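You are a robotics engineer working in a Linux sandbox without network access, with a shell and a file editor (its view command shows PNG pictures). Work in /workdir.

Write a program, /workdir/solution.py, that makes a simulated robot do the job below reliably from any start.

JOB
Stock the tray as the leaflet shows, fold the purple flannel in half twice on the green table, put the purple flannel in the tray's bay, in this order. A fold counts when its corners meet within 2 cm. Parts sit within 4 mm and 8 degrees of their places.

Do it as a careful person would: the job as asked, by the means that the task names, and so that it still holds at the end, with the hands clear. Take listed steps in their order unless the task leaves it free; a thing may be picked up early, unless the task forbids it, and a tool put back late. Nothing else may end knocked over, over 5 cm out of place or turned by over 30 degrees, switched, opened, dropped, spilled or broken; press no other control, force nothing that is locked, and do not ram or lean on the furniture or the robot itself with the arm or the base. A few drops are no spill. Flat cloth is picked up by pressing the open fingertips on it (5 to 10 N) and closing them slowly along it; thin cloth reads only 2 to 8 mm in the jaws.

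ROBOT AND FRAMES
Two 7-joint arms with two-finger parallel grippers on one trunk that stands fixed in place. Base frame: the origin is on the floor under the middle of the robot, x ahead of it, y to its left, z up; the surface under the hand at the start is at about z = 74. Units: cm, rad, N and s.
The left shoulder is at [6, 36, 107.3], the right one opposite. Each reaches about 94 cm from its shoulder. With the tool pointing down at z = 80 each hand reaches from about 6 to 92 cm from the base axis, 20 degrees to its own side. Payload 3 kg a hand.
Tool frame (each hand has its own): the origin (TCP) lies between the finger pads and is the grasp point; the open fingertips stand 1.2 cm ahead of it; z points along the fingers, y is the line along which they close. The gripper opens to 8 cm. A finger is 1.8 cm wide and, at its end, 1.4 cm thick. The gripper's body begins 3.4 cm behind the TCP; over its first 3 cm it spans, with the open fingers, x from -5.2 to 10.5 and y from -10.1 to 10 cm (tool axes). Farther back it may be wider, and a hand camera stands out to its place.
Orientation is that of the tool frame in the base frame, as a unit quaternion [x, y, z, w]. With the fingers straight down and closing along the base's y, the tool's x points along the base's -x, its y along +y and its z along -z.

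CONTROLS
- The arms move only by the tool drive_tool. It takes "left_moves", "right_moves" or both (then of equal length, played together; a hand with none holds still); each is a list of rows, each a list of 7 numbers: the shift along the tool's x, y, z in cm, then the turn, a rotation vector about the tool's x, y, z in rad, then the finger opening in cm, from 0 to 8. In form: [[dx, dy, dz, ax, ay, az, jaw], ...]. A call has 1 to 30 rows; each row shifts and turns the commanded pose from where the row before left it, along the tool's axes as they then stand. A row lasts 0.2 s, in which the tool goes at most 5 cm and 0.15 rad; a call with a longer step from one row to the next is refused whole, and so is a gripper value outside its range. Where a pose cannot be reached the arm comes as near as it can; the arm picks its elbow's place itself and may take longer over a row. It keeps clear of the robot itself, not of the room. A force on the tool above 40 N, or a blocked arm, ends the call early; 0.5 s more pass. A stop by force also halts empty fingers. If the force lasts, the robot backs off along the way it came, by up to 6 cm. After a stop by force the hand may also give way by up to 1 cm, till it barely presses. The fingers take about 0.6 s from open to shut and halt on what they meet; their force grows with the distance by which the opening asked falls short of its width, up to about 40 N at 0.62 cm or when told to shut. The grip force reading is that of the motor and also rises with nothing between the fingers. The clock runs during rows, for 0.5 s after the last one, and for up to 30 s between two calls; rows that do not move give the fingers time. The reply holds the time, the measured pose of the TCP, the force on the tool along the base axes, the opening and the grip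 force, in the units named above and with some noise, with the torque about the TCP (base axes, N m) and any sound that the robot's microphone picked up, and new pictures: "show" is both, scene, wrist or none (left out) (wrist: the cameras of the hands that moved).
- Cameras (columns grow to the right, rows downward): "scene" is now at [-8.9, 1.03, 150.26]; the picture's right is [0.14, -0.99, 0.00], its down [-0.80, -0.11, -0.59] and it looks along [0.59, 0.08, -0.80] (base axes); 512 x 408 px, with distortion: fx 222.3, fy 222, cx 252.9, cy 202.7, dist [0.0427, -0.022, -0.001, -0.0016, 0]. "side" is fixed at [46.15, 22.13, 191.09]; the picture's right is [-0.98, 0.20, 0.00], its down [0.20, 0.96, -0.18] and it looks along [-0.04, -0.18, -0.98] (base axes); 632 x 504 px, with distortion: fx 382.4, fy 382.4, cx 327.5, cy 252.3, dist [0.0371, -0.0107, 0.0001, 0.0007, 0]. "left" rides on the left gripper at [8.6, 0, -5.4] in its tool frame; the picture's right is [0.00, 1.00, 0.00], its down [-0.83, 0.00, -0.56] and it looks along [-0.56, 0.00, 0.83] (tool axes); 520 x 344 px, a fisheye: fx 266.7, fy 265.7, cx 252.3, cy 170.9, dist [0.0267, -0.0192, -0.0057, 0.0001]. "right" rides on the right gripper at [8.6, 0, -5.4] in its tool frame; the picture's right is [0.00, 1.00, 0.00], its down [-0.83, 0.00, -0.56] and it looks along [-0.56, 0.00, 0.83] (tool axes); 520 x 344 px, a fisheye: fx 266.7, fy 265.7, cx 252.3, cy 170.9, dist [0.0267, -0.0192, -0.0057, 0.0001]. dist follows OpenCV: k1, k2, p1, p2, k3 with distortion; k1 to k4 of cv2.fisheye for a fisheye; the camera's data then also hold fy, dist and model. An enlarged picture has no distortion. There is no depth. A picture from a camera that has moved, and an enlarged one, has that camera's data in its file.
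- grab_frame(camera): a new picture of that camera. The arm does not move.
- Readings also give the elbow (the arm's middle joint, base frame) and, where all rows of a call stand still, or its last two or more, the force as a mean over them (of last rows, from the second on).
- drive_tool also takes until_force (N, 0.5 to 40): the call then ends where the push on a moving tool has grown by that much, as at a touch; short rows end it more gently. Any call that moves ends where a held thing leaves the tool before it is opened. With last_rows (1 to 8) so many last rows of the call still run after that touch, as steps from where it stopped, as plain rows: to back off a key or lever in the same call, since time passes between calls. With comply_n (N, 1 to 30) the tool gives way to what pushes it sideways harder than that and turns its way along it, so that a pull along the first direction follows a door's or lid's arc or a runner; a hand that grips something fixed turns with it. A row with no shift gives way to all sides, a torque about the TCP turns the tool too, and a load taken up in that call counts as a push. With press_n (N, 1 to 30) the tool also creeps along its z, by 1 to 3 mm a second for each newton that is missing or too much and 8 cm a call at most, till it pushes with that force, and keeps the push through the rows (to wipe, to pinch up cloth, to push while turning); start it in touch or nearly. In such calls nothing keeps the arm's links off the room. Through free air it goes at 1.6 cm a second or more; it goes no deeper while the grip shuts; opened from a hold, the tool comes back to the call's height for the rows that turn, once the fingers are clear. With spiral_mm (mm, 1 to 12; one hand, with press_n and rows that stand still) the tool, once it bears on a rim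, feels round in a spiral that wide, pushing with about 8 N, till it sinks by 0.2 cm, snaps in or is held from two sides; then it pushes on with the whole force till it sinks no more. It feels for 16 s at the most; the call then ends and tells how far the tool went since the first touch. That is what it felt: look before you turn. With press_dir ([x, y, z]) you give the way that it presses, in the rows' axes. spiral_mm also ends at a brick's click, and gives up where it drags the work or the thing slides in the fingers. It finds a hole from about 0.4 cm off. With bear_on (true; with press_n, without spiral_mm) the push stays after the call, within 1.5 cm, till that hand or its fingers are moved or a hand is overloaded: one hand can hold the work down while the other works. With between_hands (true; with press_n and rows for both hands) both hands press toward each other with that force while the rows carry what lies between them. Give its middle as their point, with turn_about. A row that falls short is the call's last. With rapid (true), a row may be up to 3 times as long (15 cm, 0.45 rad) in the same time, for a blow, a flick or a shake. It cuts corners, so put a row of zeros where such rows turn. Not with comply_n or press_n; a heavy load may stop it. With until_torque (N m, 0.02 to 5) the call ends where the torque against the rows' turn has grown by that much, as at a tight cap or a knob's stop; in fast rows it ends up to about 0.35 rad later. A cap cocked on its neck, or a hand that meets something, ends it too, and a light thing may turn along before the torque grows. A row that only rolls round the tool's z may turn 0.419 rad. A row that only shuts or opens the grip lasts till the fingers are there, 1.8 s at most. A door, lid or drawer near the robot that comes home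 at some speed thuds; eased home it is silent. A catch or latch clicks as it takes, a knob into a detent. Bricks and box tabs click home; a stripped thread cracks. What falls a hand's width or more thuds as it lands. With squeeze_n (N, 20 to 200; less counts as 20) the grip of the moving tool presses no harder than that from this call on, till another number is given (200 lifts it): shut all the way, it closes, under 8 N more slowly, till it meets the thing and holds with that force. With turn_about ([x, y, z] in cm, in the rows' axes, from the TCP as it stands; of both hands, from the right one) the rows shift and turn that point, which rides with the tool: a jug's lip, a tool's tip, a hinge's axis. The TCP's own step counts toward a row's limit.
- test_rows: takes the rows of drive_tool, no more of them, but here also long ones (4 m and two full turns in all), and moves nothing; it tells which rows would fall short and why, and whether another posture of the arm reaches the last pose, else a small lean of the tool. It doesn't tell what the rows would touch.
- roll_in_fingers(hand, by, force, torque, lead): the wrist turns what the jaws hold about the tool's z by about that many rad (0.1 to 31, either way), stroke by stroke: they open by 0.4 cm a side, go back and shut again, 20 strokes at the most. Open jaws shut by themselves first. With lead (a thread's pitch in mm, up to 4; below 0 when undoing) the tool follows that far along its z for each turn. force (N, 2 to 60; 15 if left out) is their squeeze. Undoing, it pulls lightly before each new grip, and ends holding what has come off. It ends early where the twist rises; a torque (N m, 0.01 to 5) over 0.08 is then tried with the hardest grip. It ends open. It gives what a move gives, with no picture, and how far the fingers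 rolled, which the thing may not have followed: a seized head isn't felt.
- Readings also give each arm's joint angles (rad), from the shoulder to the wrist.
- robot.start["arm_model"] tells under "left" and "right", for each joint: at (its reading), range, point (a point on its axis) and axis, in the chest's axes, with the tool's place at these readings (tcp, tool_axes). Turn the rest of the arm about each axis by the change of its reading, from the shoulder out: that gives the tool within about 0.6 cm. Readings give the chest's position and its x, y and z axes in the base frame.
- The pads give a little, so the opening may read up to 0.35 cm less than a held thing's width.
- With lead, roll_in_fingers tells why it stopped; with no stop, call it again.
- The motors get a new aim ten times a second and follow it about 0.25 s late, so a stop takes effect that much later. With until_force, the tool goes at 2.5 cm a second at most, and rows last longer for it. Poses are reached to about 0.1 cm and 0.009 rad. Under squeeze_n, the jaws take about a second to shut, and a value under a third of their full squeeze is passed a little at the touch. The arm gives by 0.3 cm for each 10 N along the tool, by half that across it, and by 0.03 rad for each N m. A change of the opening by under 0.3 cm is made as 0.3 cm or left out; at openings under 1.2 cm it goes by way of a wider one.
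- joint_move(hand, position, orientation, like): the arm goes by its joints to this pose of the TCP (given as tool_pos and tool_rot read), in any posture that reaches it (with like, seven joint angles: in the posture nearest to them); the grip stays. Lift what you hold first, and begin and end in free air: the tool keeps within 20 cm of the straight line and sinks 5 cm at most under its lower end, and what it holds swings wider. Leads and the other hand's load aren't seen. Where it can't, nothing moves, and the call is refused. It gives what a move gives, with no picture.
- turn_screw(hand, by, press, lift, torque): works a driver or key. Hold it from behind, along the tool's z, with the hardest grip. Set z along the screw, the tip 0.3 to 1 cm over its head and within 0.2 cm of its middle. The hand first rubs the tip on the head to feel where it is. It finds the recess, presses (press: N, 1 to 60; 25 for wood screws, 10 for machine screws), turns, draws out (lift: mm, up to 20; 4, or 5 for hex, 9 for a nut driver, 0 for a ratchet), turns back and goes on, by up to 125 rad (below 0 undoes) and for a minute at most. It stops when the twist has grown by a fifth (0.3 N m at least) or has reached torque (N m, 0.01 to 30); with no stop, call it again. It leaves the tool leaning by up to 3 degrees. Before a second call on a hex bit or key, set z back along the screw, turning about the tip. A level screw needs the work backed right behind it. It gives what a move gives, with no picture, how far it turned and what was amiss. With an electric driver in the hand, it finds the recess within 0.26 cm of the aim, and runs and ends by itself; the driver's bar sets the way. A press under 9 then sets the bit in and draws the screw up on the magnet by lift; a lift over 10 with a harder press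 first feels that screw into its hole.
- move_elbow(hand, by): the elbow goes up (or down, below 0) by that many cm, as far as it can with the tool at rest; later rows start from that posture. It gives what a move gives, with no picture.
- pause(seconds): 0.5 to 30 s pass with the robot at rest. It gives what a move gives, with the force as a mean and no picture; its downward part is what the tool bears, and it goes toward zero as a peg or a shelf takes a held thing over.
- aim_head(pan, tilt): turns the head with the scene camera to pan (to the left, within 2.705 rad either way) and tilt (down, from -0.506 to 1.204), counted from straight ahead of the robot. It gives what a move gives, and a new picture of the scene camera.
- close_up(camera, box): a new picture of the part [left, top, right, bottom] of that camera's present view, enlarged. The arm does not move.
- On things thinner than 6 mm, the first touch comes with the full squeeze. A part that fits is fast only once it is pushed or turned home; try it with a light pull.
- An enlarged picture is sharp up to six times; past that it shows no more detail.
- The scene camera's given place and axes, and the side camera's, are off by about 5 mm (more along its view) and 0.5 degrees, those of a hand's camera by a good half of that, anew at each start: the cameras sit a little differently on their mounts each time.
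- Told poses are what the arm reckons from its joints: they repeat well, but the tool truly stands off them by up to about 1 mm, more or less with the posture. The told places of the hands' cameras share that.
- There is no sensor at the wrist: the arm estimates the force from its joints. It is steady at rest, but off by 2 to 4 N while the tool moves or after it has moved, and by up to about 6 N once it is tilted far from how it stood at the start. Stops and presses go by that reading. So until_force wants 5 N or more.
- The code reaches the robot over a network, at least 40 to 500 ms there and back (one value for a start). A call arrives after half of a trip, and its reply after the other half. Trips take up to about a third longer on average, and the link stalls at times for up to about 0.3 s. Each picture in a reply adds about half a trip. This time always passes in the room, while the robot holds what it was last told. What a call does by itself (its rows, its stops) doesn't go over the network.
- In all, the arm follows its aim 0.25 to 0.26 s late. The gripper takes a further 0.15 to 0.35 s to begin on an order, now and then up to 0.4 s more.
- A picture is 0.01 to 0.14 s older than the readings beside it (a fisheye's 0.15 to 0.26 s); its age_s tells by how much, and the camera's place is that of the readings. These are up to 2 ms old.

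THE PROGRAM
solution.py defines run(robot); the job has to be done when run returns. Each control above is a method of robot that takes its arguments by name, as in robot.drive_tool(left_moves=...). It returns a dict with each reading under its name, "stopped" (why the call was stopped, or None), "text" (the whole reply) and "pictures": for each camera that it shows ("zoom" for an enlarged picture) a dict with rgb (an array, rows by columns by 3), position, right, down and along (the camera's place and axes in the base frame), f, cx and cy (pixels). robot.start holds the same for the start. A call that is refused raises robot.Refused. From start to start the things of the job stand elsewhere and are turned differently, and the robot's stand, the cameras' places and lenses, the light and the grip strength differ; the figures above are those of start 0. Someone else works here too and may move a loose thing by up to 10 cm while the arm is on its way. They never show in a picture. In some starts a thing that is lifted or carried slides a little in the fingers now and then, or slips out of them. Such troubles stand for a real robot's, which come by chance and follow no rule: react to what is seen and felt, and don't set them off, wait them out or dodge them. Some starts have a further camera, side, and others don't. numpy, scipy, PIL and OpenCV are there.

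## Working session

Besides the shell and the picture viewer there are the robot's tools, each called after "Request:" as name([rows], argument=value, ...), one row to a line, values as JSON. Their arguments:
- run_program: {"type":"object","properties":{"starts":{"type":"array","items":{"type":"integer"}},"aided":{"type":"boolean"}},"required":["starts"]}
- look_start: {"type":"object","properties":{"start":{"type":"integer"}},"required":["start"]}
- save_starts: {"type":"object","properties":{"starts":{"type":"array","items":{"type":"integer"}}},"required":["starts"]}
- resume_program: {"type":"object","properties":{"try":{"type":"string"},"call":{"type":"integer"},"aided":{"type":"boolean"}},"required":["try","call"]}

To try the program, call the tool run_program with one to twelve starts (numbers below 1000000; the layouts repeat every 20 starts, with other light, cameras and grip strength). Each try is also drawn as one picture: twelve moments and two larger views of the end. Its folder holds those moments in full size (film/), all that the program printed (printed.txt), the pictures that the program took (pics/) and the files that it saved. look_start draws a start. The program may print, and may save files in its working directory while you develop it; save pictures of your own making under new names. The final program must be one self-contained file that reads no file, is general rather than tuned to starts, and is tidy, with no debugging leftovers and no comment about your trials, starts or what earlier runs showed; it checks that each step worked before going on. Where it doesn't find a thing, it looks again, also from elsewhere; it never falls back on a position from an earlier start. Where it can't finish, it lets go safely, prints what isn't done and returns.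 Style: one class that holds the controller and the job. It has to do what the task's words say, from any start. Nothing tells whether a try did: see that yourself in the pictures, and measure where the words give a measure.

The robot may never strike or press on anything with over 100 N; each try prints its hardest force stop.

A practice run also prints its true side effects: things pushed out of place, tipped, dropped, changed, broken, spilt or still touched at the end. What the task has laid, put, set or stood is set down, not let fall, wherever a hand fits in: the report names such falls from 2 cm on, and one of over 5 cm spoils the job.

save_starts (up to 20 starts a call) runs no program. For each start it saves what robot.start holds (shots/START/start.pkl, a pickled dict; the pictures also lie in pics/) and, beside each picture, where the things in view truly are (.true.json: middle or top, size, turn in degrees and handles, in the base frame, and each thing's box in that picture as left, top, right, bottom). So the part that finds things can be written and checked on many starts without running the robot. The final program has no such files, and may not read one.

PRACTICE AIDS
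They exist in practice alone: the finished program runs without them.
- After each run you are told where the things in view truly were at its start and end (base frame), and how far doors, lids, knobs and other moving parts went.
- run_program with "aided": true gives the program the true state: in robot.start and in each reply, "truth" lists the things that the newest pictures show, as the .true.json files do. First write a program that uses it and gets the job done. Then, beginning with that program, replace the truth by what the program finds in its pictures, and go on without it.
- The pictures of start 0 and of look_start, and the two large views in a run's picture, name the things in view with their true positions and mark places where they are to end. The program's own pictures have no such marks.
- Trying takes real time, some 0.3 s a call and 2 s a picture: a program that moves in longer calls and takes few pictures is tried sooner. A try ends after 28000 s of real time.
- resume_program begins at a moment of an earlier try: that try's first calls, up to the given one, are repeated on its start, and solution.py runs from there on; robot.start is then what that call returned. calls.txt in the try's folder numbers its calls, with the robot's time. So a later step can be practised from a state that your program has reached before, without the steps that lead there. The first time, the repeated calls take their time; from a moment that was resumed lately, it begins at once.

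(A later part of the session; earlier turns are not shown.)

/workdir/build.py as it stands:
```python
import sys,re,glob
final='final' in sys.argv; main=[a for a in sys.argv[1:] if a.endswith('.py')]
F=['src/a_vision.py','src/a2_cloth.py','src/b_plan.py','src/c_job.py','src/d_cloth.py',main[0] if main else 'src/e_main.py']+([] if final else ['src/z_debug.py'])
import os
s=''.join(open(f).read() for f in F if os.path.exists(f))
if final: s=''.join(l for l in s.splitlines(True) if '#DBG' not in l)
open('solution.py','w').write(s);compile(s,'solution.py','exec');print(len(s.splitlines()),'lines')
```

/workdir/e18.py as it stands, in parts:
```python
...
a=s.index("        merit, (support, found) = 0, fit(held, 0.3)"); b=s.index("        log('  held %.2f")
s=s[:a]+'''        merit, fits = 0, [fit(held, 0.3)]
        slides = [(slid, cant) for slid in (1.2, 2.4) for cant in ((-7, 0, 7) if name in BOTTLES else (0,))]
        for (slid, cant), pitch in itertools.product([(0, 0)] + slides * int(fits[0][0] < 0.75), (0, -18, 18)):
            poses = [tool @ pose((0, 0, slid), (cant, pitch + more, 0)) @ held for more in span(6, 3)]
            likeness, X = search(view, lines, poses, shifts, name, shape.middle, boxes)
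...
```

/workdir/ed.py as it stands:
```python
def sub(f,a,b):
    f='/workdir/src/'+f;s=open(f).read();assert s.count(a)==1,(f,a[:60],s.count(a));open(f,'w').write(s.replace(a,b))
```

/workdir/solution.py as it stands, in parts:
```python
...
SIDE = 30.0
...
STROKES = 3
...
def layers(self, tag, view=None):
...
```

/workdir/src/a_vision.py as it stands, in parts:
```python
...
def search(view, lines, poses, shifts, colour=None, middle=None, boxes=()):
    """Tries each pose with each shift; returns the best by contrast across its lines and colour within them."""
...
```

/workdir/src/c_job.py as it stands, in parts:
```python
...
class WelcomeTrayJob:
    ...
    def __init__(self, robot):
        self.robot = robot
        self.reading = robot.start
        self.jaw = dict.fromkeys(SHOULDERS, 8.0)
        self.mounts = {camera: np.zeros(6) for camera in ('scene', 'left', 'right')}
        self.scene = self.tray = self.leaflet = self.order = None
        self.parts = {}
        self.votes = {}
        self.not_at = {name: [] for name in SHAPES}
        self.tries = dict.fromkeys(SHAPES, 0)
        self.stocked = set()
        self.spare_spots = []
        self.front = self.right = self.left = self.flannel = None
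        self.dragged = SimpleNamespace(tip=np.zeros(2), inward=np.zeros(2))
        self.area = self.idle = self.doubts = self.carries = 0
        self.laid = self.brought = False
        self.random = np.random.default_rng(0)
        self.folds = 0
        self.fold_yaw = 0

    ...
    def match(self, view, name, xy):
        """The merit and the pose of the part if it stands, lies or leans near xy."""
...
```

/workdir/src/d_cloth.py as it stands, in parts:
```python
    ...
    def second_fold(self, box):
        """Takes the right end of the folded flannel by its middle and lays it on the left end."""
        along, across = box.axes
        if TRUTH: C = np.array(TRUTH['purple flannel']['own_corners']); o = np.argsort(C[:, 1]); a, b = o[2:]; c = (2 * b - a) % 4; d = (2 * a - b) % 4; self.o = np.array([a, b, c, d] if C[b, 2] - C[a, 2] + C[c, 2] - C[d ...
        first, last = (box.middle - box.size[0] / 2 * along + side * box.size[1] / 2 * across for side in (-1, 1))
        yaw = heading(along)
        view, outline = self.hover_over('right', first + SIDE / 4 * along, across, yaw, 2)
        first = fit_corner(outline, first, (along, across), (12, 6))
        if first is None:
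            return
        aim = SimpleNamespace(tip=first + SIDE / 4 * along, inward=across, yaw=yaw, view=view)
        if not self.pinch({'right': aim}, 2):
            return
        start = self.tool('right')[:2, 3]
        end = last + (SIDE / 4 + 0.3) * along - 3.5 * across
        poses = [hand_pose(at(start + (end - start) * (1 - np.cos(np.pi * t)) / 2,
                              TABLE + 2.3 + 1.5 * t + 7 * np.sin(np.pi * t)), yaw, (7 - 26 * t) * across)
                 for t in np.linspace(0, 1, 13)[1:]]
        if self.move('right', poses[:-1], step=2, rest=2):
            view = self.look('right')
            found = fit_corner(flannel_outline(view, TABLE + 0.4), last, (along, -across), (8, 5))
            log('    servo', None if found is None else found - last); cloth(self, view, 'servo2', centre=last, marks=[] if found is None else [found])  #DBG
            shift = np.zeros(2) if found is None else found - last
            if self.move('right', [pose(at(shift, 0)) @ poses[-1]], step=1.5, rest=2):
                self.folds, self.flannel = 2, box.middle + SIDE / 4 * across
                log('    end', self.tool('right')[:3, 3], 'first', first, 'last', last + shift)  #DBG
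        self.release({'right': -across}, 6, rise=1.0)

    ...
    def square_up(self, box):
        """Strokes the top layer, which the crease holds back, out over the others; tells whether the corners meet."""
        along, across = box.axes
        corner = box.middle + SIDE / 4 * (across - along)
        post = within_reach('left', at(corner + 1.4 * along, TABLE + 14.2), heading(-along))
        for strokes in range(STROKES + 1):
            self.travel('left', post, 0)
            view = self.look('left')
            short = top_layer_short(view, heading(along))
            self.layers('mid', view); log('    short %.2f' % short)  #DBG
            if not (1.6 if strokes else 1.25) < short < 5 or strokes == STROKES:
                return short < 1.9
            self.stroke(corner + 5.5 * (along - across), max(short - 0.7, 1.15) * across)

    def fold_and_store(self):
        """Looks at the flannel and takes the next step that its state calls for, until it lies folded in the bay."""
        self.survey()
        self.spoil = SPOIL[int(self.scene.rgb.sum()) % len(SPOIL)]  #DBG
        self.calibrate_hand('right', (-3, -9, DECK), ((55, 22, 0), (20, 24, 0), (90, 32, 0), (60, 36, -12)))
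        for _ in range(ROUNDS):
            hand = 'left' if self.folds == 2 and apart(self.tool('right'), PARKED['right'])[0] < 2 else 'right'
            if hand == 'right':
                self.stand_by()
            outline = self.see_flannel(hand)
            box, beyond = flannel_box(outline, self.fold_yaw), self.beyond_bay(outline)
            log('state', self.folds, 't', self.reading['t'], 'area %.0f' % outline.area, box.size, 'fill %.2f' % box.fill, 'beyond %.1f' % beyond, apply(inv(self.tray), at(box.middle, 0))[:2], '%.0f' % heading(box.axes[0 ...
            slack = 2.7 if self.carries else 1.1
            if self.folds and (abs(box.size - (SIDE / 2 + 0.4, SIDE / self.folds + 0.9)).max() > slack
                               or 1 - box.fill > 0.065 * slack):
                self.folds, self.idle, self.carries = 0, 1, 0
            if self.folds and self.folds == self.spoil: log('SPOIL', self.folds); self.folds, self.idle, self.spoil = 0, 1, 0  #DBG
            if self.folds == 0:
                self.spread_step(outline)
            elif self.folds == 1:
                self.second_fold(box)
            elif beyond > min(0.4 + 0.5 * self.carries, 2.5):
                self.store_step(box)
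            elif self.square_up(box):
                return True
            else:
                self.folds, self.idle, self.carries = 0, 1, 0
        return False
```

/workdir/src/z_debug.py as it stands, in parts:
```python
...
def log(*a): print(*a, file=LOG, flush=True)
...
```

```bash
cd /workdir; cat > t67.py <<'E'
import glob,re
n=0
for run in sorted(glob.glob('runs/0[234][0-9]_*')):
    try: L=open(run+'/log.txt').read().splitlines()
    except: continue
    cur=None;n+=any(x.startswith('soap t') for x in L)
    for i,l in enumerate(L):
        m=re.match(r'(\w+) t \d',l)
        if m: cur=m.group(1)
        if 'LOST' in l:
            r=re.search(r'row (\d+)',L[i-1]);nx=next((x for x in L[i+1:i+4] if 'sight' in x or 'not seen' in x),'')
            fin=[x for x in L if x.startswith('FINAL '+cur)]
            print(run[5:].replace('_start','/'),cur,r and r.group(1),'|',re.sub(r'E\[.*\] y\S+','',nx).strip()[:30],'|',fin[0][6+len(cur):30+len(cur)] if fin else '')
print(n)
E
python3 t67.py; grep -n -m3 -i "left the tool" runs/046_start199/calls.txt | cut -c1-400; sed -n 1,3p runs/046_start199/calls.txt | cut -c1-200
```

```text
020/25 dish 4 | sight dish 0.88  t0/0 |  [  5.1  -15.22   0.  ] 
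020/25 soap 4 | sight soap 0.56  t0/90 |  [-17.   -28.52  -0.5 ] 
023/37 soap 12 | sight soap 0.83  t0/155 | 
024/38 green 5 | sight green 0.87  t90/90 | 
024/44 green 13 | sight green 0.77  t0/0 | 
025/50 yellow 4 | sight yellow 0.80  t118/90 |  [ 8.9  6.2 -3.2] yaw -2
025/60 soap 14 | sight soap 0.81  t90/90 |  [-0.2  -0.12 -0.  ] yaw
026/62 dish 4 | sight dish 0.84  t0/0 |  [ 0.1  -0.02  0.  ] yaw
026/66 yellow 4 | sight yellow 0.75  t0/0 |  [-0.1 -0.   0. ] yaw -2
026/66 soap 14 | sight soap 0.88  t0/0 |  [0.   0.18 0.  ] yaw 1.
026/73 yellow None | sight yellow 0.78  t0/0 |  [-0.1 -0.   0. ] yaw -2
026/73 black 17 | sight black 0.91  t90/90 |  [-0.1 -0.1  0. ] yaw 1.
030/74 soap 5 | sight soap 0.69  t0/0 |  [-0.    0.08  0.  ] yaw
030/78 black 8 | sight black 0.90  t90/90 |  [-0.1 -0.1  0. ] yaw 1.
030/78 black 23 | sight black 0.84  t90/90 |  [-0.1 -0.1  0. ] yaw 1.
030/81 tumbler 5 | sight tumbler 0.82  t0/0 |  [0.  0.1 0. ] yaw -13.0
030/83 pink 7 | sight pink 0.80  t0/0 |  [-0.1 -0.2  0. ] yaw 3.
035/86 soap 5 | sight soap 0.71  t0/0 |  [-11.8  -33.72  -1.1 ] 
035/89 tumbler 5 | sight tumbler 0.86  t0/0 |  [0.  0.1 0. ] yaw 269.0
035/89 tumbler 5 | sight tumbler 0.90  t0/0 |  [0.  0.1 0. ] yaw 269.0
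035/90 yellow 4 | sight yellow 0.96  t90/90 |  [ 0.1 -0.1  0. ] yaw -1
035/90 black 4 | sight black 0.73  t0/0 |  [ 0. -0.  0.] yaw -1.0 
035/90 yellow 5 | sight yellow 0.90  t90/90 |  [ 0.1 -0.1  0. ] yaw -1
035/91 soap 6 | sight soap 0.75  t0/0 |  [ 0.2  -0.02  0.  ] yaw
040/122 yellow 9 | sight yellow 0.88  t0/0 |  [0. 0. 0.] yaw 0.0 tilt
040/122 soap 22 | sight soap 0.90  t17/0 |  [-0.7  -8.62  0.1 ] yaw
040/123 black 4 | sight yellow 0.83  t121/113 |  [-0.1 -0.2  0. ] yaw 1.
040/123 yellow 23 | sight yellow 0.91  t90/90 |  [-0.1 -0.1  0. ] yaw 0.
040/126 pink 6 | sight pink 0.92  t90/90 |  [15.8  4.5 -3.2] yaw 88
041/125 black 7 | sight black 0.92  t90/90 | 
041/133 yellow 12 | sight yellow 0.73  t90/74 | 
041/136 yellow 9 | sight yellow 0.78  t0/0 |  [-0.1 -0.2  0. ] yaw 2.
042/145 black 7 | sight black 0.79  t0/0 |  [-0.1 -0.1  0. ] yaw 1.
042/145 tumbler 4 | sight tumbler 0.87  t0/0 |  [0.  0.1 0. ] yaw 43.0 
042/150 green 10 | sight green 0.75  t90/90 |  [ 7.8 43.1 -3.3] yaw -3
042/150 green 10 | sight green 0.82  t90/90 |  [ 7.8 43.1 -3.3] yaw -3
042/150 green 1 | sight green 0.61  t90/90 |  [ 7.8 43.1 -3.3] yaw -3
042/150 soap 18 | sight soap 0.84  t0/0 |  [ 0.2  -0.02  0.  ] yaw
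042/153 yellow None | sight yellow 0.84  t0/0 |  [-0.1 -0.2  0. ] yaw 2.
043/155 green 10 | sight green 0.65  t90/90 |  [-0.1 -0.1  0. ] yaw 0.
043/155 green 21 | sight green 0.87  t90/90 |  [-0.1 -0.1  0. ] yaw 0.
043/158 dish 6 | sight dish 0.92  t0/0 |  [-0.04  0.13  0.  ] yaw
043/158 yellow 6 | sight yellow 0.92  t90/90 |  [0. 0. 0.] yaw 0.0 tilt
044/166 dish 4 | sight dish 0.90  t0/0 | 
044/168 dish 3 | sight dish 0.94  t0/0 | 
044/170 dish 6 | sight dish 0.94  t0/0 | 
044/170 dish 4 | sight dish 0.96  t0/0 | 
044/174 soap 17 | sight soap 0.83  t0/0 | 
044/182 dish 7 | sight dish 0.93  t0/0 | 
044/184 black 4 | sight black 0.69  t0/0 | 
044/184 dish 4 | sight dish 0.95  t0/0 | 
045/190 soap 6 | sight soap 0.80  t0/0 |  [0.   0.08 0.  ] yaw 18
045/199 green 11 | sight green 0.65  t0/90 |  [16.  19.7 -2.6] yaw -9
046/195 green 11 | sight green 0.78  t0/0 |  [-0.1 -0.1  0. ] yaw 1.
046/199 pink 10 | not seen pink 0.00 |  [-35.7 -32.8 -77.2] yaw
046/199 green 4 | sight green 0.82  t0/0 |  [ 0.1 -0.2  0. ] yaw 0.
046/199 soap 7 | sight soap 0.84  t0/0 |  [ 0.2  -0.02  0.  ] yaw
046/199 soap 3 | sight soap 0.75  t0/0 |  [ 0.2  -0.02  0.  ] yaw
138
1 4.2 s drive_tool
2 9.3 s drive_tool
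3 10.4 s aim_head
```

View /workdir/runs/046_start199/film.png

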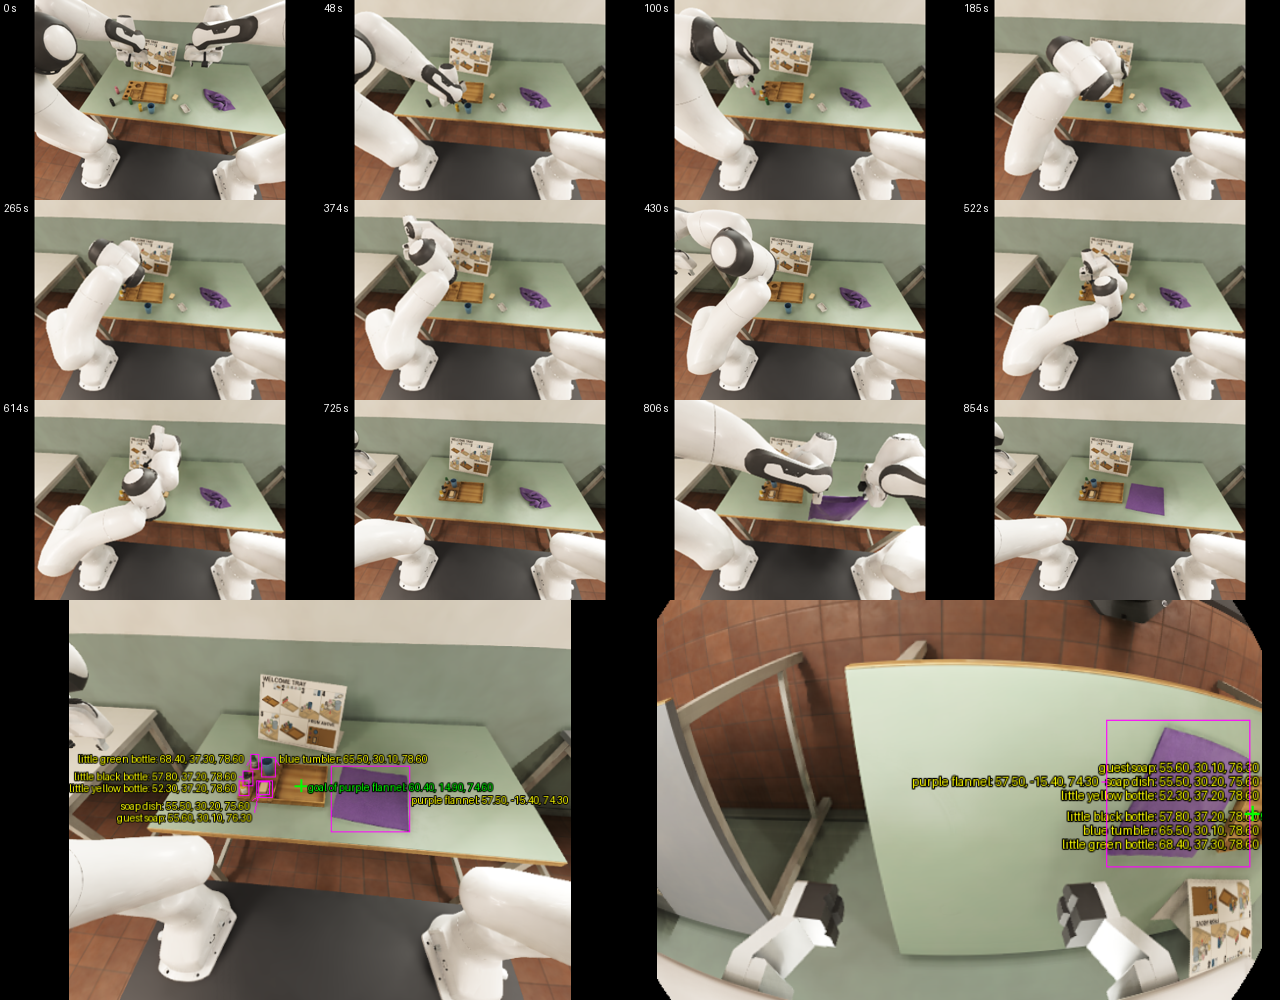

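```bash
cd /workdir; cat > e47.py <<'E'
from ed import sub
sub('d_cloth.py',"(SIDE / 4 + 0.3) * along - 3.5 * across","(SIDE / 4 + 0.18) * along - 3.85 * across")
sub('d_cloth.py',"""            self.layers('mid', view); log('    short %.2f' % short)  #DBG
            if not (1.6 if strokes else 1.25) < short < 5 or strokes == STROKES:
                return short < 1.9
""","""            # The top and the bottom layer are one side long together, which tells where the hidden one ends.
            proud = 0 if strokes else 2 * box.size[1] - short - SIDE - 0.5
            self.layers('mid', view); log('    short %.2f proud %.2f' % (short, proud))  #DBG
            if not (1.6 if strokes else 1.25) < short < 5 or proud > 1 or strokes == STROKES:
                return short < 1.9 and proud < 1.1 + 0.3 * self.refolds
""")
sub('d_cloth.py',"""            else:
                self.folds, self.idle, self.carries = 0, 1, 0
        return False""","""            else:
                self.folds, self.idle, self.carries = 0, 1, 0
                self.refolds += 1
        return False""")
sub('d_cloth.py',"proud < 1.1 + 0.3 * self.refolds","proud < 1.45 + 0.3 * self.refolds")
sub('c_job.py',"self.area = self.idle = self.doubts = self.carries = 0","self.area = self.idle = self.doubts = self.carries = self.refolds = 0")
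E
python3 e47.py; grep -n "^SIDE" src/*.py; python3 build.py final; sed -n 1,330p solution.py
```

```text
src/a_vision.py:183:SIDE = 30.0
2068 lines
"""Stocks the welcome tray as the leaflet shows, folds the flannel twice and lays it in the tray's bay.

Lengths are in cm and angles in degrees; a pose is a 4x4 matrix, in the base frame unless said otherwise.
"""
import itertools
from types import SimpleNamespace

import cv2
import numpy as np
from numpy.linalg import inv, norm
from scipy.ndimage import gaussian_filter1d, maximum_filter1d
from scipy.optimize import linear_sum_assignment
from scipy.spatial.transform import Rotation

TABLE = 74.0
UP = np.array([0.0, 0.0, 1.0])


# ---------------------------------------------------------------- geometry

def unit(v):
    v = np.asarray(v, float)
    return v / (norm(v, axis=-1, keepdims=True) + 1e-12)


def heading(v):
    return np.degrees(np.arctan2(v[1], v[0]))


def bearing(angle):
    return np.array([np.cos(np.radians(angle)), np.sin(np.radians(angle))])


def wrap(angle, about=0.0, period=360.0):
    return (angle - about + period / 2) % period - period / 2 + about


def at(xy, z):
    """The point or points xy at the height z."""
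    xy = np.asarray(xy, float)[..., :2]
    return np.concatenate([xy, np.full(xy.shape[:-1] + (1,), z)], -1)


def grid(*axes):
    return np.stack(np.meshgrid(*axes, indexing='ij'), -1).astype(float)


def span(half, step):
    return np.arange(-round(half / step), round(half / step) + 1) * step


def pose(place=(0, 0, 0), turn=(0, 0, 0)):
    X = np.eye(4)
    X[:3, :3] = Rotation.from_rotvec(np.radians(turn)).as_matrix()
    X[:3, 3] = place
    return X


def standing(xy, yaw, z=TABLE):
    return pose(at(xy, z), (0, 0, yaw))


def apply(X, points):
    return np.asarray(points, float) @ X[:3, :3].T + X[:3, 3]


def raised(X, by):
    return pose((0, 0, by)) @ X


def tilt_of(X):
    return np.degrees(np.arccos(np.clip(X[2, 2], -1, 1)))


def apart(A, B):
    """The distance and the angle between two poses."""
    return norm(A[:3, 3] - B[:3, 3]), np.degrees(Rotation.from_matrix(A[:3, :3].T @ B[:3, :3]).magnitude())


def hand_pose(place, yaw, lean=(0, 0)):
    """Fingers down, the hand camera looking toward yaw, then the fingertips swung by the level vector lean."""
    return pose(place, (lean[1], -lean[0], 0)) @ pose(turn=(0, 0, yaw)) @ pose(turn=(0, 180, 0))


def yaw_and_lean(X):
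    lean = unit(X[:2, 2]) * (180 - tilt_of(X))
    return heading(-(pose(turn=(-lean[1], lean[0], 0)) @ X)[:3, 0]), lean


def ring(a, b, corner, z, count=32):
    """A level rectangle of half sides a and b with rounded corners; a circle when all three are equal."""
    u = bearing((np.arange(count) + 0.5) * 360 / count).T
    return at(np.sign(u) * (np.array([a, b]) - corner) + corner * u, z)


def disc(radius, z):
    return ring(radius, radius, radius, z)


def trace(corners, count, closed=True):
    """Evenly spaced points along a polygon, with their tangents."""
    corners = np.asarray(corners, float)
    if closed:
        corners = np.vstack([corners, corners[:1]])
    steps = np.diff(corners, axis=0)
    ends = np.cumsum(norm(steps, axis=1))
    way = (np.arange(count) + 0.5) / count * ends[-1]
    side = np.searchsorted(ends, way)
    tangents = unit(steps)[side]
    return corners[side + 1] - (ends[side] - way)[:, None] * tangents, tangents


def joined(lines):
    return np.vstack([line[0] for line in lines]), np.vstack([line[1] for line in lines])


def box_distance(box, points):
    X, low, high = box
    local = apply(inv(X), points)
    return norm(np.maximum(np.maximum(low - local, local - high), 0), axis=-1)


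def hidden(eye, points, boxes, margin=0.15):
    """Which points lie in or behind one of the boxes (pose, low corner, high corner), seen from eye."""
    covered = np.zeros(points.shape[:-1], bool)
    for X, low, high in boxes:
        start = apply(inv(X), eye)
        ray = apply(inv(X), points) - start + 1e-9
        a, b = (np.array(low) - margin - start) / ray, (np.array(high) + margin - start) / ray
        enter, leave = np.minimum(a, b).max(-1), np.maximum(a, b).min(-1)
        covered |= (enter < leave) & (enter < 1) & (leave > 0)
    return covered


# ---------------------------------------------------------------- the things of the job

def make_shape(pieces, rims, half, height):
    """A part: convex pieces and top rims about the middle of its foot; its long side or label points along x."""
    pieces = [np.vstack(rings) for rings in pieces]
    wall = [ring(half[0], half[1], min(half[1], 0.8 if half[0] > half[1] else 9), z, 16)
            for z in np.linspace(0, height, int(height) + 2)]
    return SimpleNamespace(pieces=pieces, rims=rims, half=half, height=height, round=half[0] == half[1],
                           low=np.array([-half[0], -half[1], 0]), high=np.array([*half, height]),
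                           middle=np.array([0, 0, height / 2]), skin=np.vstack(wall))


BOTTLE = make_shape([[disc(1.25, 0), disc(1.32, 0.1), disc(1.32, 6), disc(1, 6.7)], [disc(1, 6.7), disc(1, 8)]],
                    [disc(1, 8)], (1.33, 1.33), 8)
TUMBLER = make_shape([[disc(2.45, 0), disc(2.7, 8)]], [disc(2.7, 8), disc(2.44, 8)], (2.7, 2.7), 8)
DISH = make_shape([[ring(3.5, 2.3, 0.8, 0), ring(3.65, 2.45, 0.9, 0.25), ring(3.7, 2.5, 0.9, 2)]],
                  [ring(3.7, 2.5, 0.9, 2), ring(3.44, 2.24, 0.65, 2)], (3.7, 2.5), 2)
SOAP = make_shape([[ring(2.8 - inset, 1.8 - inset, 0.6 - inset, z) for inset, z in
                    ((0.45, 0), (0.13, 0.13), (0, 0.45), (0, 1.95), (0.13, 2.27), (0.45, 2.4))]], [], (2.8, 1.8), 2.4)
BOTTLES = ('yellow', 'black', 'pink', 'green')
SHAPES = {**dict.fromkeys(BOTTLES, BOTTLE), 'tumbler': TUMBLER, 'dish': DISH, 'soap': SOAP}
LABEL_ARC, LABEL_RADIUS, LABEL_LOW, LABEL_HIGH = 75, 1.35, 2.5, 5.5

# The tray's frame lies under its middle, with x from the front to the back and the bottles' holes toward +y.
FLOOR, DECK, WALL = 0.6, 2.2, 2.8
HOLES = [(x, 15.1) for x in (-8.1, -2.7, 2.7, 8.1)]
TUMBLER_HOLE, RECESS, BAY = (5.2, 8.1), (-5.0, 8.12), (0.0, -7.15)
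TRAY_EDGES = joined(
    [trace(disc(1.43, DECK) + at(hole, 0), 20) for hole in HOLES]
    + [trace(disc(2.6, DECK) + at(TUMBLER_HOLE, 0), 32),
       trace(ring(3.82, 2.64, 0, 1.4, 4) + at(RECESS, 0), 28),
       trace(at([(-10.9, 17.9), (10.9, 17.9), (10.9, 4)], DECK), 28, closed=False),
       trace(at([(-11, 3), (-11, -18), (11, -18), (11, 3)], WALL), 45, closed=False),
       trace(at([(-10.45, -17), (-10.45, 3.05), (10, 3.05)], WALL), 28, closed=False),
       trace(at([(-10.9, 12.4), (0, 12.4), (0, 3.8)], DECK), 28, closed=False)])
TRAY_BLOCKS = (((-11, 12.4, 0), (11, 18, DECK)), ((0, 3, 0), (11, 12.4, DECK)), ((-11, 3, 0), (0, 12.4, 1.4)))
TRAY_SKIN = np.vstack([trace(at([(-11, 3.4), (-11, -18), (11, -18), (11, 3.4)], WALL), 90)[0],
                       at(grid(span(11, 1), np.arange(13, 18.5)), DECK).reshape(-1, 3),
                       at(grid(np.arange(12), np.arange(4, 13)), DECK).reshape(-1, 3),
                       at(grid(np.arange(-11, 0), np.arange(4, 13)), 1.4).reshape(-1, 3)])

# The leaflet's frame lies at the middle of its foot, with x toward its back; FACE turns that frame into its face.
FACE = pose(turn=(0, 28, 0))
FACE_HALF, FACE_HEIGHT = 21.0, 29.8
FACE_CORNERS = apply(FACE, [(0, FACE_HALF, 0), (0, -FACE_HALF, 0), (0, -FACE_HALF, FACE_HEIGHT),
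                            (0, FACE_HALF, FACE_HEIGHT)])
LEAFLET_SKIN = apply(FACE, grid([0], span(FACE_HALF, 1.5), np.linspace(0, FACE_HEIGHT, 21)).reshape(-1, 3))

SIDE = 30.0
PACKET_TOP = TABLE + FLOOR + 2
OUTLINE_STEP = 0.2

# Mean and spread of log(red / green), log(blue / green) and log(brightness), each taken relative to the table's.
COLOURS = {
    'table': ((0, 0, -0.1), (0.04, 0.05, 0.45)),
    'yellow': ((0.26, -0.9, 0.15), (0.07, 0.25, 0.4)),
    'black': ((0.07, 0.06, -1.25), (0.07, 0.1, 0.4)),
    'pink': ((0.5, 0.18, 0.15), (0.15, 0.08, 0.35)),
    'green': ((-0.45, -0.38, -0.35), (0.17, 0.13, 0.45)),
    'tumbler': ((-0.35, 0.35, -0.6), (0.22, 0.16, 0.8)),
    'dish': ((0.11, 0.08, 0.25), (0.04, 0.05, 0.3)),
    'soap': ((0.19, -0.12, 0.35), (0.04, 0.06, 0.28)),
    'wood': ((0.35, -0.4, -0.1), (0.09, 0.14, 0.55)),
    'flannel': ((0.38, 0.6, -0.5), (0.12, 0.17, 0.7)),
    'floor': ((0.6, -0.08, -0.6), (0.12, 0.1, 0.45)),
}
TABLE_COLOUR = np.array([-0.09, -0.17, 5.05])


def hand_boxes(X, gap):
    """Boxes around the fingers, then the palm, then the rest of a hand at X."""
    boxes = []
    for wide, thick, near, far in ((0.95, 1.5, -0.6, 1.2), (1.05, 2.1, -1.8, -0.6), (1.1, 2.7, -3.4, -1.8)):
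        boxes.append((X, (-wide, gap / 2, near), (wide, gap / 2 + thick, far)))
        boxes.append((X, (-wide, -gap / 2 - thick, near), (wide, -gap / 2, far)))
    return boxes + [(X, (-3.2, -10.2, -12), (3.2, 10.2, -3.4)), (X, (-5.2, -5, -22), (5.2, 5, -3.4)),
                    (X, (0, -5, -12), (10.5, 5, -3.4))]


# ---------------------------------------------------------------- pictures

def log_colour(rgb):
    """log(red / green), log(blue / green) and log(brightness), allowing for how colours pale near full white."""
    red, green, blue = np.moveaxis(np.log(np.asarray(rgb, np.float32) + 6), -1, 0)
    level = np.maximum(np.maximum(red, green), blue)
    paling = np.float32(np.interp(level, (5.35, 5.5, 5.56), (1, 0.78, 0.55)))
    return np.stack([(red - green) / paling, (blue - green) / paling, level], -1)


def relative_colour(view):
    """The picture's colours relative to that of the green table, which takes the camera's cast out."""
    colour = log_colour(cv2.GaussianBlur(view.rgb, (0, 0), 0.6))
    points = at(grid(np.arange(35, 100), np.arange(-70, 60)), TABLE)
    on_table = sample(colour, project(view, points))[in_sight(view, points)]
    casts = grid(span(0.18, 0.02), span(0.2, 0.02), [0]).reshape(-1, 3)
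    counts = (abs(on_table[::3, None] - TABLE_COLOUR - casts) < (0.03, 0.05, 0.9)).all(-1).sum(0) + 1
    table = np.float32(TABLE_COLOUR + casts[(counts * np.exp(-0.5 * (norm(casts, axis=1) / 0.09) ** 2)).argmax()])
    for colours, width in ((on_table, (0.05, 0.08, 0.9)), (on_table, (0.05, 0.08, 0.6)), (colour, (0.04, 0.07, 0.5))):
        green = colours[(abs(colours - table) < width).all(-1)]
        if len(green) > 100:
            table = np.median(green, axis=0)
    return colour - table


def colour_maps(colour):
    """For each colour of the job, how likely each pixel is to show it."""
    odds = {name: np.exp(-0.5 * (((colour - np.float32(mean)) / np.float32(spread)) ** 2).sum(-1))
            for name, (mean, spread) in COLOURS.items()}
    total = sum(odds.values()) + 0.003
    return {name: odd / total for name, odd in odds.items()}


def make_view(picture, mount, boxes=()):
    """mount is the camera's true offset and turn from its told place; boxes are what stands in its way."""
    rgb = np.ascontiguousarray(picture['rgb'], np.uint8)
    view = SimpleNamespace(picture=picture, rgb=rgb, mount=mount, boxes=list(boxes),
                           tone=cv2.GaussianBlur(np.sqrt(rgb.astype(np.float32) / 255 + 0.01), (0, 0), 0.8))
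    view.eye = camera_frame(view)[0]
    view.colour = relative_colour(view)
    view.colours = colour_maps(view.colour)
    return view


def camera_frame(view):
    told = np.array([view.picture[axis] for axis in ('right', 'down', 'along')], float)
    return view.picture['position'] + view.mount[:3] @ told, pose(turn=view.mount[3:])[:3, :3] @ told


def project(view, points):
    eye, axes = camera_frame(view)
    x, y, z = np.moveaxis((np.asarray(points, float) - eye) @ axes.T, -1, 0)
    lens = view.picture
    k = lens.get('dist')
    if lens.get('model') == 'fisheye':
        r = np.hypot(x, y) + 1e-9
        t = np.minimum(np.arctan2(r, z), 1.4)
        scale = t * (1 + t ** 2 * (k[0] + t ** 2 * (k[1] + t ** 2 * (k[2] + t ** 2 * k[3])))) / r
        a, b = x * scale, y * scale
    else:
        a, b = x / np.maximum(z, 0.1), y / np.maximum(z, 0.1)
        if k is not None:
            r2 = np.minimum(a * a + b * b, 3)
            scale = 1 + r2 * (k[0] + r2 * (k[1] + r2 * k[4]))
            a, b = (a * scale + 2 * k[2] * a * b + k[3] * (r2 + 2 * a * a),
                    b * scale + k[2] * (r2 + 2 * b * b) + 2 * k[3] * a * b)
    return np.stack([lens['cx'] + lens['f'] * a, lens['cy'] + lens.get('fy', lens['f']) * b], -1)


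def sample(image, pixels):
    rows = pixels.reshape(-1, pixels.shape[-2], 2).astype(np.float32)
    values = cv2.remap(image, rows, None, cv2.INTER_LINEAR, borderMode=cv2.BORDER_REPLICATE)
    return values.reshape(pixels.shape[:-1] + image.shape[2:])


def in_picture(view, pixels):
    return ((pixels > 4) & (pixels < np.array(view.rgb.shape[1::-1]) - 5)).all(-1)


def in_sight(view, points, boxes=()):
    return in_picture(view, project(view, points)) & ~hidden(view.eye, points, view.boxes + list(boxes))


def share(view, name, points, boxes=()):
    """How likely the view shows that colour at each point; zero where it can't see the point."""
    return sample(view.colours[name], project(view, points)) * in_sight(view, points, boxes)


def pixels_and_normals(view, points, tangents):
    pixels = project(view, points)
    along = unit(project(view, points + 0.05 * tangents) - pixels)
    return pixels, np.stack([-along[:, 1], along[:, 0]], 1)


def nearest_edges(view, points, tangents, reach):
    """For points of a line, the picture's edge within reach pixels across it: places, normals and weights."""
    pixels, normals = pixels_and_normals(view, points, tangents)
    offsets = span(reach + 1, 0.5)
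    across = pixels[:, None] + offsets[None, :, None] * normals[:, None]
    along = normals[:, None, ::-1] * (1, -1)
    profile = sum(sample(view.tone, across + step * along) for step in (-1.5, 0, 1.5)) / 3
    slope = norm(profile[:, 2:] - profile[:, :-2], axis=-1)
    before, here, after, offsets = slope[:, :-2], slope[:, 1:-1], slope[:, 2:], offsets[2:-2]
    merit = here * np.exp(-0.5 * (offsets / reach) ** 2) * (here >= before) * (here >= after)
    best = np.arange(len(points)), merit.argmax(1)
    bend = np.minimum(before[best] - 2 * here[best] + after[best], -1e-6)
    shift = offsets[best[1]] + np.clip(0.25 * (before[best] - after[best]) / bend, -0.5, 0.5)
    return pixels + shift[:, None] * normals, normals, np.minimum(here[best] / 0.03, 1) * (merit[best] > 0)


def fit_edges(views, lines, place, spread, reaches, boxes=()):
    """Robust least squares of a model's lines on the edges in the views.

    place(x) gives the model's pose for the parameters x, which are expected at zero within spread, and
    lines(view, pose) its lines. Returns x and the share of the lines in sight that found their edge.
    """
    spread = np.array(spread, float)
```

```bash
cd /workdir; sed -n 360,600p solution.py; awk 'length>121' solution.py; grep -n -E "DBG|log\(|dump|TRUTH|CAP\b|self\.o\b|spoil" solution.py | grep -v "np.log\|log(red\|log_colour"; python3 - <<'E'
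import ast,re,builtins
s=open('solution.py').read();t=ast.parse(s)
defs=[n.name for n in ast.walk(t) if isinstance(n,ast.FunctionDef)]+[x.id for n in t.body if isinstance(n,ast.Assign) for tg in n.targets for x in ast.walk(tg) if isinstance(x,ast.Name)]
print('unused',[d for d in set(defs) if len(re.findall(r'\b'+d+r'\b',s))<2])
names={n.id for n in ast.walk(t) if isinstance(n,ast.Name) and isinstance(n.ctx,ast.Load)}
stored={n.id for n in ast.walk(t) if isinstance(n,ast.Name) and isinstance(n.ctx,ast.Store)}|{a.arg for n in ast.walk(t) if isinstance(n,ast.arguments) for a in n.args+n.kwonlyargs+[x for x in (n.vararg,n.kwarg) if x]}|set(defs)|{a.asname or a.name for n in ast.walk(t) if isinstance(n,(ast.Import,ast.ImportFrom)) for a in n.names}
print('undefined',names-stored-set(dir(builtins)))
for f in ast.walk(t):
    if isinstance(f,ast.FunctionDef):
        st={n.id for n in ast.walk(f) if isinstance(n,ast.Name) and isinstance(n.ctx,ast.Store)}|{a.arg for a in f.args.args};ld={n.id for n in ast.walk(f) if isinstance(n,ast.Name) and isinstance(n.ctx,ast.Load)}
        if st-ld-{'_'}: print(f.name,'unused locals',st-ld-{'_'})
attrs={n.attr for n in ast.walk(t) if isinstance(n,ast.Attribute) and isinstance(n.value,ast.Name) and n.value.id=='self' and isinstance(n.ctx,ast.Load)}
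sa={n.attr for n in ast.walk(t) if isinstance(n,ast.Attribute) and isinstance(n.value,ast.Name) and n.value.id=='self' and isinstance(n.ctx,ast.Store)}
print('attr undefined',attrs-sa-set(defs),'attr unused',sa-attrs)
E
```

```text
def fit_flat(views, lines, X, reaches, spread=(0.5, 0.5, 4), boxes=()):
    """Fits the place and yaw of a thing that rests at about X."""
    def place(x):
        return pose(X[:3, 3] + at(x, 0), (0, 0, x[2])) @ pose(-X[:3, 3]) @ X

    x, support = fit_edges(views, lines, place, spread, reaches, boxes)
    return place(x), support


def search(view, lines, poses, shifts, colour=None, middle=None, boxes=()):
    """Tries each pose with each shift; returns the best by contrast across its lines and colour within them."""
    best = (-1.0, poses[0])
    step = np.sort(norm(shifts - shifts[0], axis=1))[1]
    for X in poses:
        points, tangents = lines(view, X)
        points, tangents = apply(X, points), tangents @ X[:3, :3].T
        seen = ~hidden(view.eye, points, view.boxes + list(boxes))
        if seen.sum() < 10:
            continue
        points, tangents = points[seen], tangents[seen]
        across = pixels_and_normals(view, points, tangents)[1]
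        across *= max(1.2, 0.7 * step * view.picture['f'] / norm(points.mean(0) - view.eye))
        pixels = project(view, points + shifts[:, None])
        merit = np.minimum(norm(sample(view.tone, pixels + across) - sample(view.tone, pixels - across), axis=-1)
                           / 0.15, 1)
        if colour:
            inner = 0.75 * points + 0.25 * apply(X, middle) + shifts[:, None]
            merit = 0.6 * merit + 0.4 * sample(view.colours[colour], project(view, inner))
        inside = in_picture(view, pixels)
        merit = (merit * inside).sum(1) / np.maximum(inside.sum(1), 0.6 * len(seen))
        if merit.max() > best[0]:
            best = (merit.max(), pose(shifts[merit.argmax()]) @ X)
    return best


def level_shifts(half, step):
    return at(grid(span(half, step), span(half, step)).reshape(-1, 2), 0)


def part_lines(shape, label=False):
    """The lines function of a part: its outline, the rims that face the eye and perhaps its label's edges."""
    def lines(view, X):
        eye = apply(inv(X), view.eye)
        look = unit(shape.middle - eye)
        plane = np.linalg.svd(look[None])[2][1:]

        def flat(points):
            return ((points - eye) @ plane.T / ((points - eye) @ look)[:, None] * 1000).astype(np.float32)

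        found, nearer = [], []
        for piece in sorted(shape.pieces, key=lambda piece: norm(piece.mean(0) - eye)):
            hull = piece[cv2.convexHull(flat(piece), returnPoints=False).ravel()]
            points, tangents = trace(hull, int(np.clip(8 * np.ptp(piece, axis=0).max(), 24, 56)))
            free = [all(cv2.pointPolygonTest(other, tuple(map(float, p)), False) < 0 for other in nearer)
                    for p in flat(points)]
            found.append((points[free], tangents[free]))
            nearer.append(flat(hull))
        found += [trace(rim, 28) for rim in shape.rims if eye[2] > rim[0, 2] + 0.5]
        if label:
            arc = LABEL_RADIUS * bearing(np.linspace(-LABEL_ARC, LABEL_ARC, 20)).T
            points, tangents = trace(np.vstack([at(arc, LABEL_LOW), at(arc[::-1], LABEL_HIGH)]), 60)
            facing = (unit(points[:, :2]) * unit(eye[:2] - points[:, :2])).sum(1) > 0.35
            found.append((points[facing], tangents[facing]))
        return joined(found)
    return lines


def overrun(view, name, X, boxes):
    """The share of a bottle's foot, if it were at X, beyond which the bottle's colour goes on."""
    points = part_lines(BOTTLE)(view, X)[0]
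    beyond = apply(X, points[points[:, 2] < 0.3] - 0.8 * UP)
    return share(view, name, beyond, boxes).mean() if name in BOTTLES and len(beyond) else 0.0


def tray_lines(view, X):
    return TRAY_EDGES


def label_votes(view, X, boxes=()):
    """For each whole degree, how well the view agrees with the label of the bottle at X facing that way."""
    angles = np.arange(360.0)
    around = LABEL_RADIUS * bearing(angles).T

    def band(heights):
        points = apply(X, np.stack([at(around, z) for z in heights]))
        return np.median(sample(view.tone, project(view, points)), axis=0), in_sight(view, points, boxes).all(0)

    (paper, paper_seen), (bare, bare_seen) = band(np.linspace(4.4, 5.3, 10)), band(np.linspace(5.68, 5.9, 3))
    rays = apply(inv(X), view.eye) - at(around, 5)
    toward = (unit(around) * rays[:, :2]).sum(1)
    seen = paper_seen & bare_seen & (toward > 0.35 * norm(rays[:, :2], axis=1)) & (toward > 0.2 * norm(rays, axis=1))
    if not seen.any():
        return np.zeros(len(angles))
    contrast = (paper - bare).max(1) + 0.6 * np.ptp(np.log(paper / bare), axis=1)
    vote = np.clip(2 * contrast / max(0.1, 0.5 * np.percentile(contrast[seen], 90)) - 2, -1, 1) * seen
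    return np.where(abs(wrap(angles[:, None] - angles)) < LABEL_ARC, 1, -1) @ vote


def label_turn(votes):
    """The turn that the votes ask for, and how far off it may be."""
    likely = np.flatnonzero(votes >= votes.max() - 4)
    turn = heading(bearing(likely).sum(1))
    return turn, abs(wrap(likely - turn)).max()


def resting_poses(shape, xy, z, fallen):
    """The ways in which a part can rest with its middle over xy."""
    if not fallen:
        return [standing(xy, yaw, z) for yaw in ([0] if shape.round else range(0, 180, 10))]
    if shape.round:
        return [standing(xy, yaw, z + shape.half[1]) @ pose(turn=(0, 90, 0)) @ pose(-shape.middle)
                for yaw in range(0, 360, 12)]
    return [standing(xy, yaw, z + shape.half[1]) @ pose(turn=(90, 0, 0)) @ pose(-shape.middle)
            for yaw in range(0, 180, 10)]


def colour_spots(view, name, centre, half, boxes=()):
    """Places on the table, best first, where the view shows a patch of that part's colour and size."""
    shape, cell = SHAPES[name], 0.4
    points = at(grid(span(half[0], cell), span(half[1], cell)) + centre[:2], TABLE + 0.6 * shape.height)
    pixels, seen = project(view, points), in_sight(view, points, boxes)
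    own = sample(view.colours[name], pixels) * seen
    if name in ('soap', 'dish'):
        level = sample(view.colour[..., 2], pixels)
        glare = (level - cv2.GaussianBlur(level, (0, 0), 4 / cell)) / 0.3
        own = np.maximum(own, np.clip(glare, 0, 0.6) * sample(view.colours['table'], pixels) * seen)
    ground = sample(view.colours['table'] + view.colours['wood'] + view.colours['flannel'], pixels)
    size = 0.6 * shape.half[1] / cell
    merit = ((cv2.GaussianBlur(own, (0, 0), size) - cv2.GaussianBlur(own, (0, 0), 3.5 * size))
             * np.minimum(cv2.GaussianBlur(ground, (0, 0), 3 / cell) / 0.5, 1))
    peaks = np.argwhere((merit == cv2.dilate(merit, np.ones((15, 15), np.uint8))) & (merit > 0.08))
    return [points[tuple(peak)][:2] for peak in sorted(peaks, key=lambda peak: -merit[tuple(peak)])[:3]]


def fit_part(view, name, X, boxes=()):
    """The merit, from 0 to 1, and the fitted pose of a part that rests at about X."""
    shape = SHAPES[name]
    X, support = fit_flat([view], part_lines(shape), X, (5, 4, 3, 2), (0.4, 0.4, 4), boxes)
    merit = search(view, part_lines(shape), [X], level_shifts(0.1, 0.1), name, shape.middle, boxes)[0]
    return (merit + support) / 2, X


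def fit_soap_in_dish(view, seat, boxes=()):
    """Like fit_part for the soap near its seat. Its colour tells its place, as the dish's rim has edges close by."""
    points, shifts = part_lines(SOAP)(view, seat)[0], level_shifts(0.8, 0.05)
    outward = 0.16 * at(unit(points[:, :2] ** 5 / np.array(SOAP.half) ** 6), 0)
    inside, outside = (sample(view.colours['soap'], project(view, apply(seat, points + way * outward) + shifts[:, None]))
                       for way in (-1, 1))
    start = pose(shifts[((inside - outside) @ in_sight(view, apply(seat, points), boxes)).argmax()]) @ seat
    merit, X = fit_part(view, 'soap', start, boxes)
    return merit, pose(start[:3, 3] - X[:3, 3]) @ X


def dish_cocked(view, X, boxes=()):
    """Whether the empty dish, found at about X, has an edge caught on the rim of its recess."""
    x = fit_edges([view], part_lines(DISH), lambda x: X @ pose(x[:3], x[3:]),
                  (0.3, 0.3, 0.3, 6, 6, 2), (5, 4, 3, 2), boxes)[0]
    return x[2] > 0.2 and norm(x[3:5]) > 4.5


def match_part(view, name, xy, z, fallen=False, boxes=()):
    """Like fit_part for a part that rests near xy, turned in any way."""
    shape = SHAPES[name]
    lines = part_lines(shape)
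    X = search(view, lines, resting_poses(shape, xy, z, fallen), level_shifts(2.1, 0.3), name, shape.middle, boxes)[1]
    ends = [X]
    if fallen and shape.round:
        ends.append(X @ pose(shape.middle, (180, 0, 0)) @ pose(-shape.middle))
    starts = [search(view, lines, [X], level_shifts(0.6, 0.1), name, shape.middle, boxes)[1] for X in ends]
    return max((fit_part(view, name, X, boxes) for X in starts), key=lambda match: match[0])


def match_leaning(view, name, resting, z, boxes=()):
    """Like match_part for a part that has one end on the level z and the other propped up."""
    shape = SHAPES[name]
    lines, middle, poses = part_lines(shape), apply(resting, shape.middle), []
    for yaw, way, lean in itertools.product(span(20, 10), range(0, 360, 45), (16, 32)):
        X = pose(middle, at(lean * bearing(way), 0)) @ pose(turn=(0, 0, yaw)) @ pose(-middle) @ resting
        poses.append(raised(X, z - apply(X, np.vstack(shape.pieces))[:, 2].min()))
    start = search(view, lines, poses, level_shifts(2.1, 0.3), name, shape.middle, boxes)[1]
    middle = apply(start, shape.middle)

    def place(x):
        return pose(middle + x[:3], x[3:]) @ pose(-middle) @ start

    X = place(fit_edges([view], lines, place, (0.4, 0.4, 0.2, 6, 6, 6), (6, 5, 4, 3, 2), boxes)[0])
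    return fit_part(view, name, X, boxes)


def find_tray(view):
    """Fits the tray's edges to the patch of wood, which glare may make as pale as the soap, that has its size."""
    cell = 0.4
    points = at(grid(np.arange(15, 110, cell), np.arange(-70, 75, cell)), TABLE + DECK)
    wood = np.uint8(share(view, 'wood', points) + share(view, 'soap', points) > 0.4)
    wood = cv2.morphologyEx(wood, cv2.MORPH_CLOSE, np.ones((3, 3), np.uint8))
    count, labels = cv2.connectedComponents(cv2.morphologyEx(wood, cv2.MORPH_OPEN, np.ones((13, 13), np.uint8)))
    patches = [cv2.minAreaRect(np.float32(points[labels == label][:, :2])) for label in range(1, count)]
    best = (None, 0.45)
    for centre, _, angle in sorted(patches, key=lambda patch: norm(np.sort(patch[1]) - (23, 36)))[:3]:
        if best[1] < 0.75:
            poses = [standing(centre, angle + quarter + turn) for quarter in (0, 90, 180, 270) for turn in span(8, 2)]
            start = search(view, tray_lines, poses, level_shifts(8, 0.5))[1]
            best = max(best, fit_flat([view], tray_lines, start, (3, 2, 2)), key=lambda fit: fit[1])
    return best[0]


def find_leaflet(view):
    """Looks for a sheet of the leaflet's size, paler and less green than what lies around it."""
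    paper = np.float32((abs(view.colour - (0.17, 0.04, 0.2)) < (0.11, 0.17, 0.7)).all(-1))
    edge, tangents = trace(FACE_CORNERS, 40)
    outward = np.cross(FACE[:3, 0], tangents)
    outward *= np.sign((edge - edge.mean(0)) @ outward[0])[0]
    best = (0.35, None)
    feet = at(grid(np.arange(45, 110, 1.2), np.arange(-45, 65, 1.2)).reshape(-1, 1, 2), TABLE)
    for yaw in span(36, 4):
        inner, outer = (sample(paper, project(view, feet + apply(pose(turn=(0, 0, yaw)), edge + way * outward)))
                        for way in (-0.9, 1.5))
        merit = (inner - outer).mean(1)
        if merit.max() > best[0]:
            best = (merit.max(), standing(feet[merit.argmax(), 0], yaw))
    if best[1] is None:
        return None
    return fit_flat([view], lambda view, X: trace(FACE_CORNERS, 80), best[1], (3, 2), (1, 1, 3))[0]


def read_leaflet(view, leaflet):
    """The bottles from the front hole to the back one, by the dots in the leaflet's drawing from above."""
    points = apply(leaflet @ FACE, grid([0], span(FACE_HALF, 0.1), np.arange(0, FACE_HEIGHT, 0.1))[0])
    colour = log_colour(sample(view.rgb, project(view, points)))
    colour -= np.median(colour[colour[..., 2] > np.percentile(colour[..., 2], 60)], axis=0)
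    brown = np.uint8((colour[..., 0] > 0.15) & (colour[..., 1] < -0.25))
    brown = cv2.morphologyEx(cv2.morphologyEx(brown, cv2.MORPH_CLOSE, np.ones((5, 5), np.uint8)),
                             cv2.MORPH_OPEN, np.ones((3, 3), np.uint8))
    count, _, stats, _ = cv2.connectedComponentsWithStats(brown)
    if count < 2:
        return None
    front, right, depth, width, _ = stats[1 + stats[1:, cv2.CC_STAT_AREA].argmax()]
    if abs(width / depth - 36 / 22) > 0.2:
        return None
    dots = []
    for x, y in HOLES:
                       for grasp in grasp_family((0, 0, z), range(0, 360, 10), 2.62, 3.2, (-68, -90, 90, 115, -115, 65))]),
            if all(self.strain('left', pose(at(part * far * way, 0)) @ Y, 0, obstacles, 0.1) < np.inf for part in (0, 1)):
        print('Not in its place: ' + ', '.join(missing) if missing else 'The tray is stocked and holds the folded flannel.')
unused ['run', '__init__']
undefined {'WelcomeTrayJob', 'trouble'}
tray_lines unused locals {'X', 'view'}
viewpoint unused locals {'self'}
strain unused locals {'self'}
attr undefined set() attr unused set()
```

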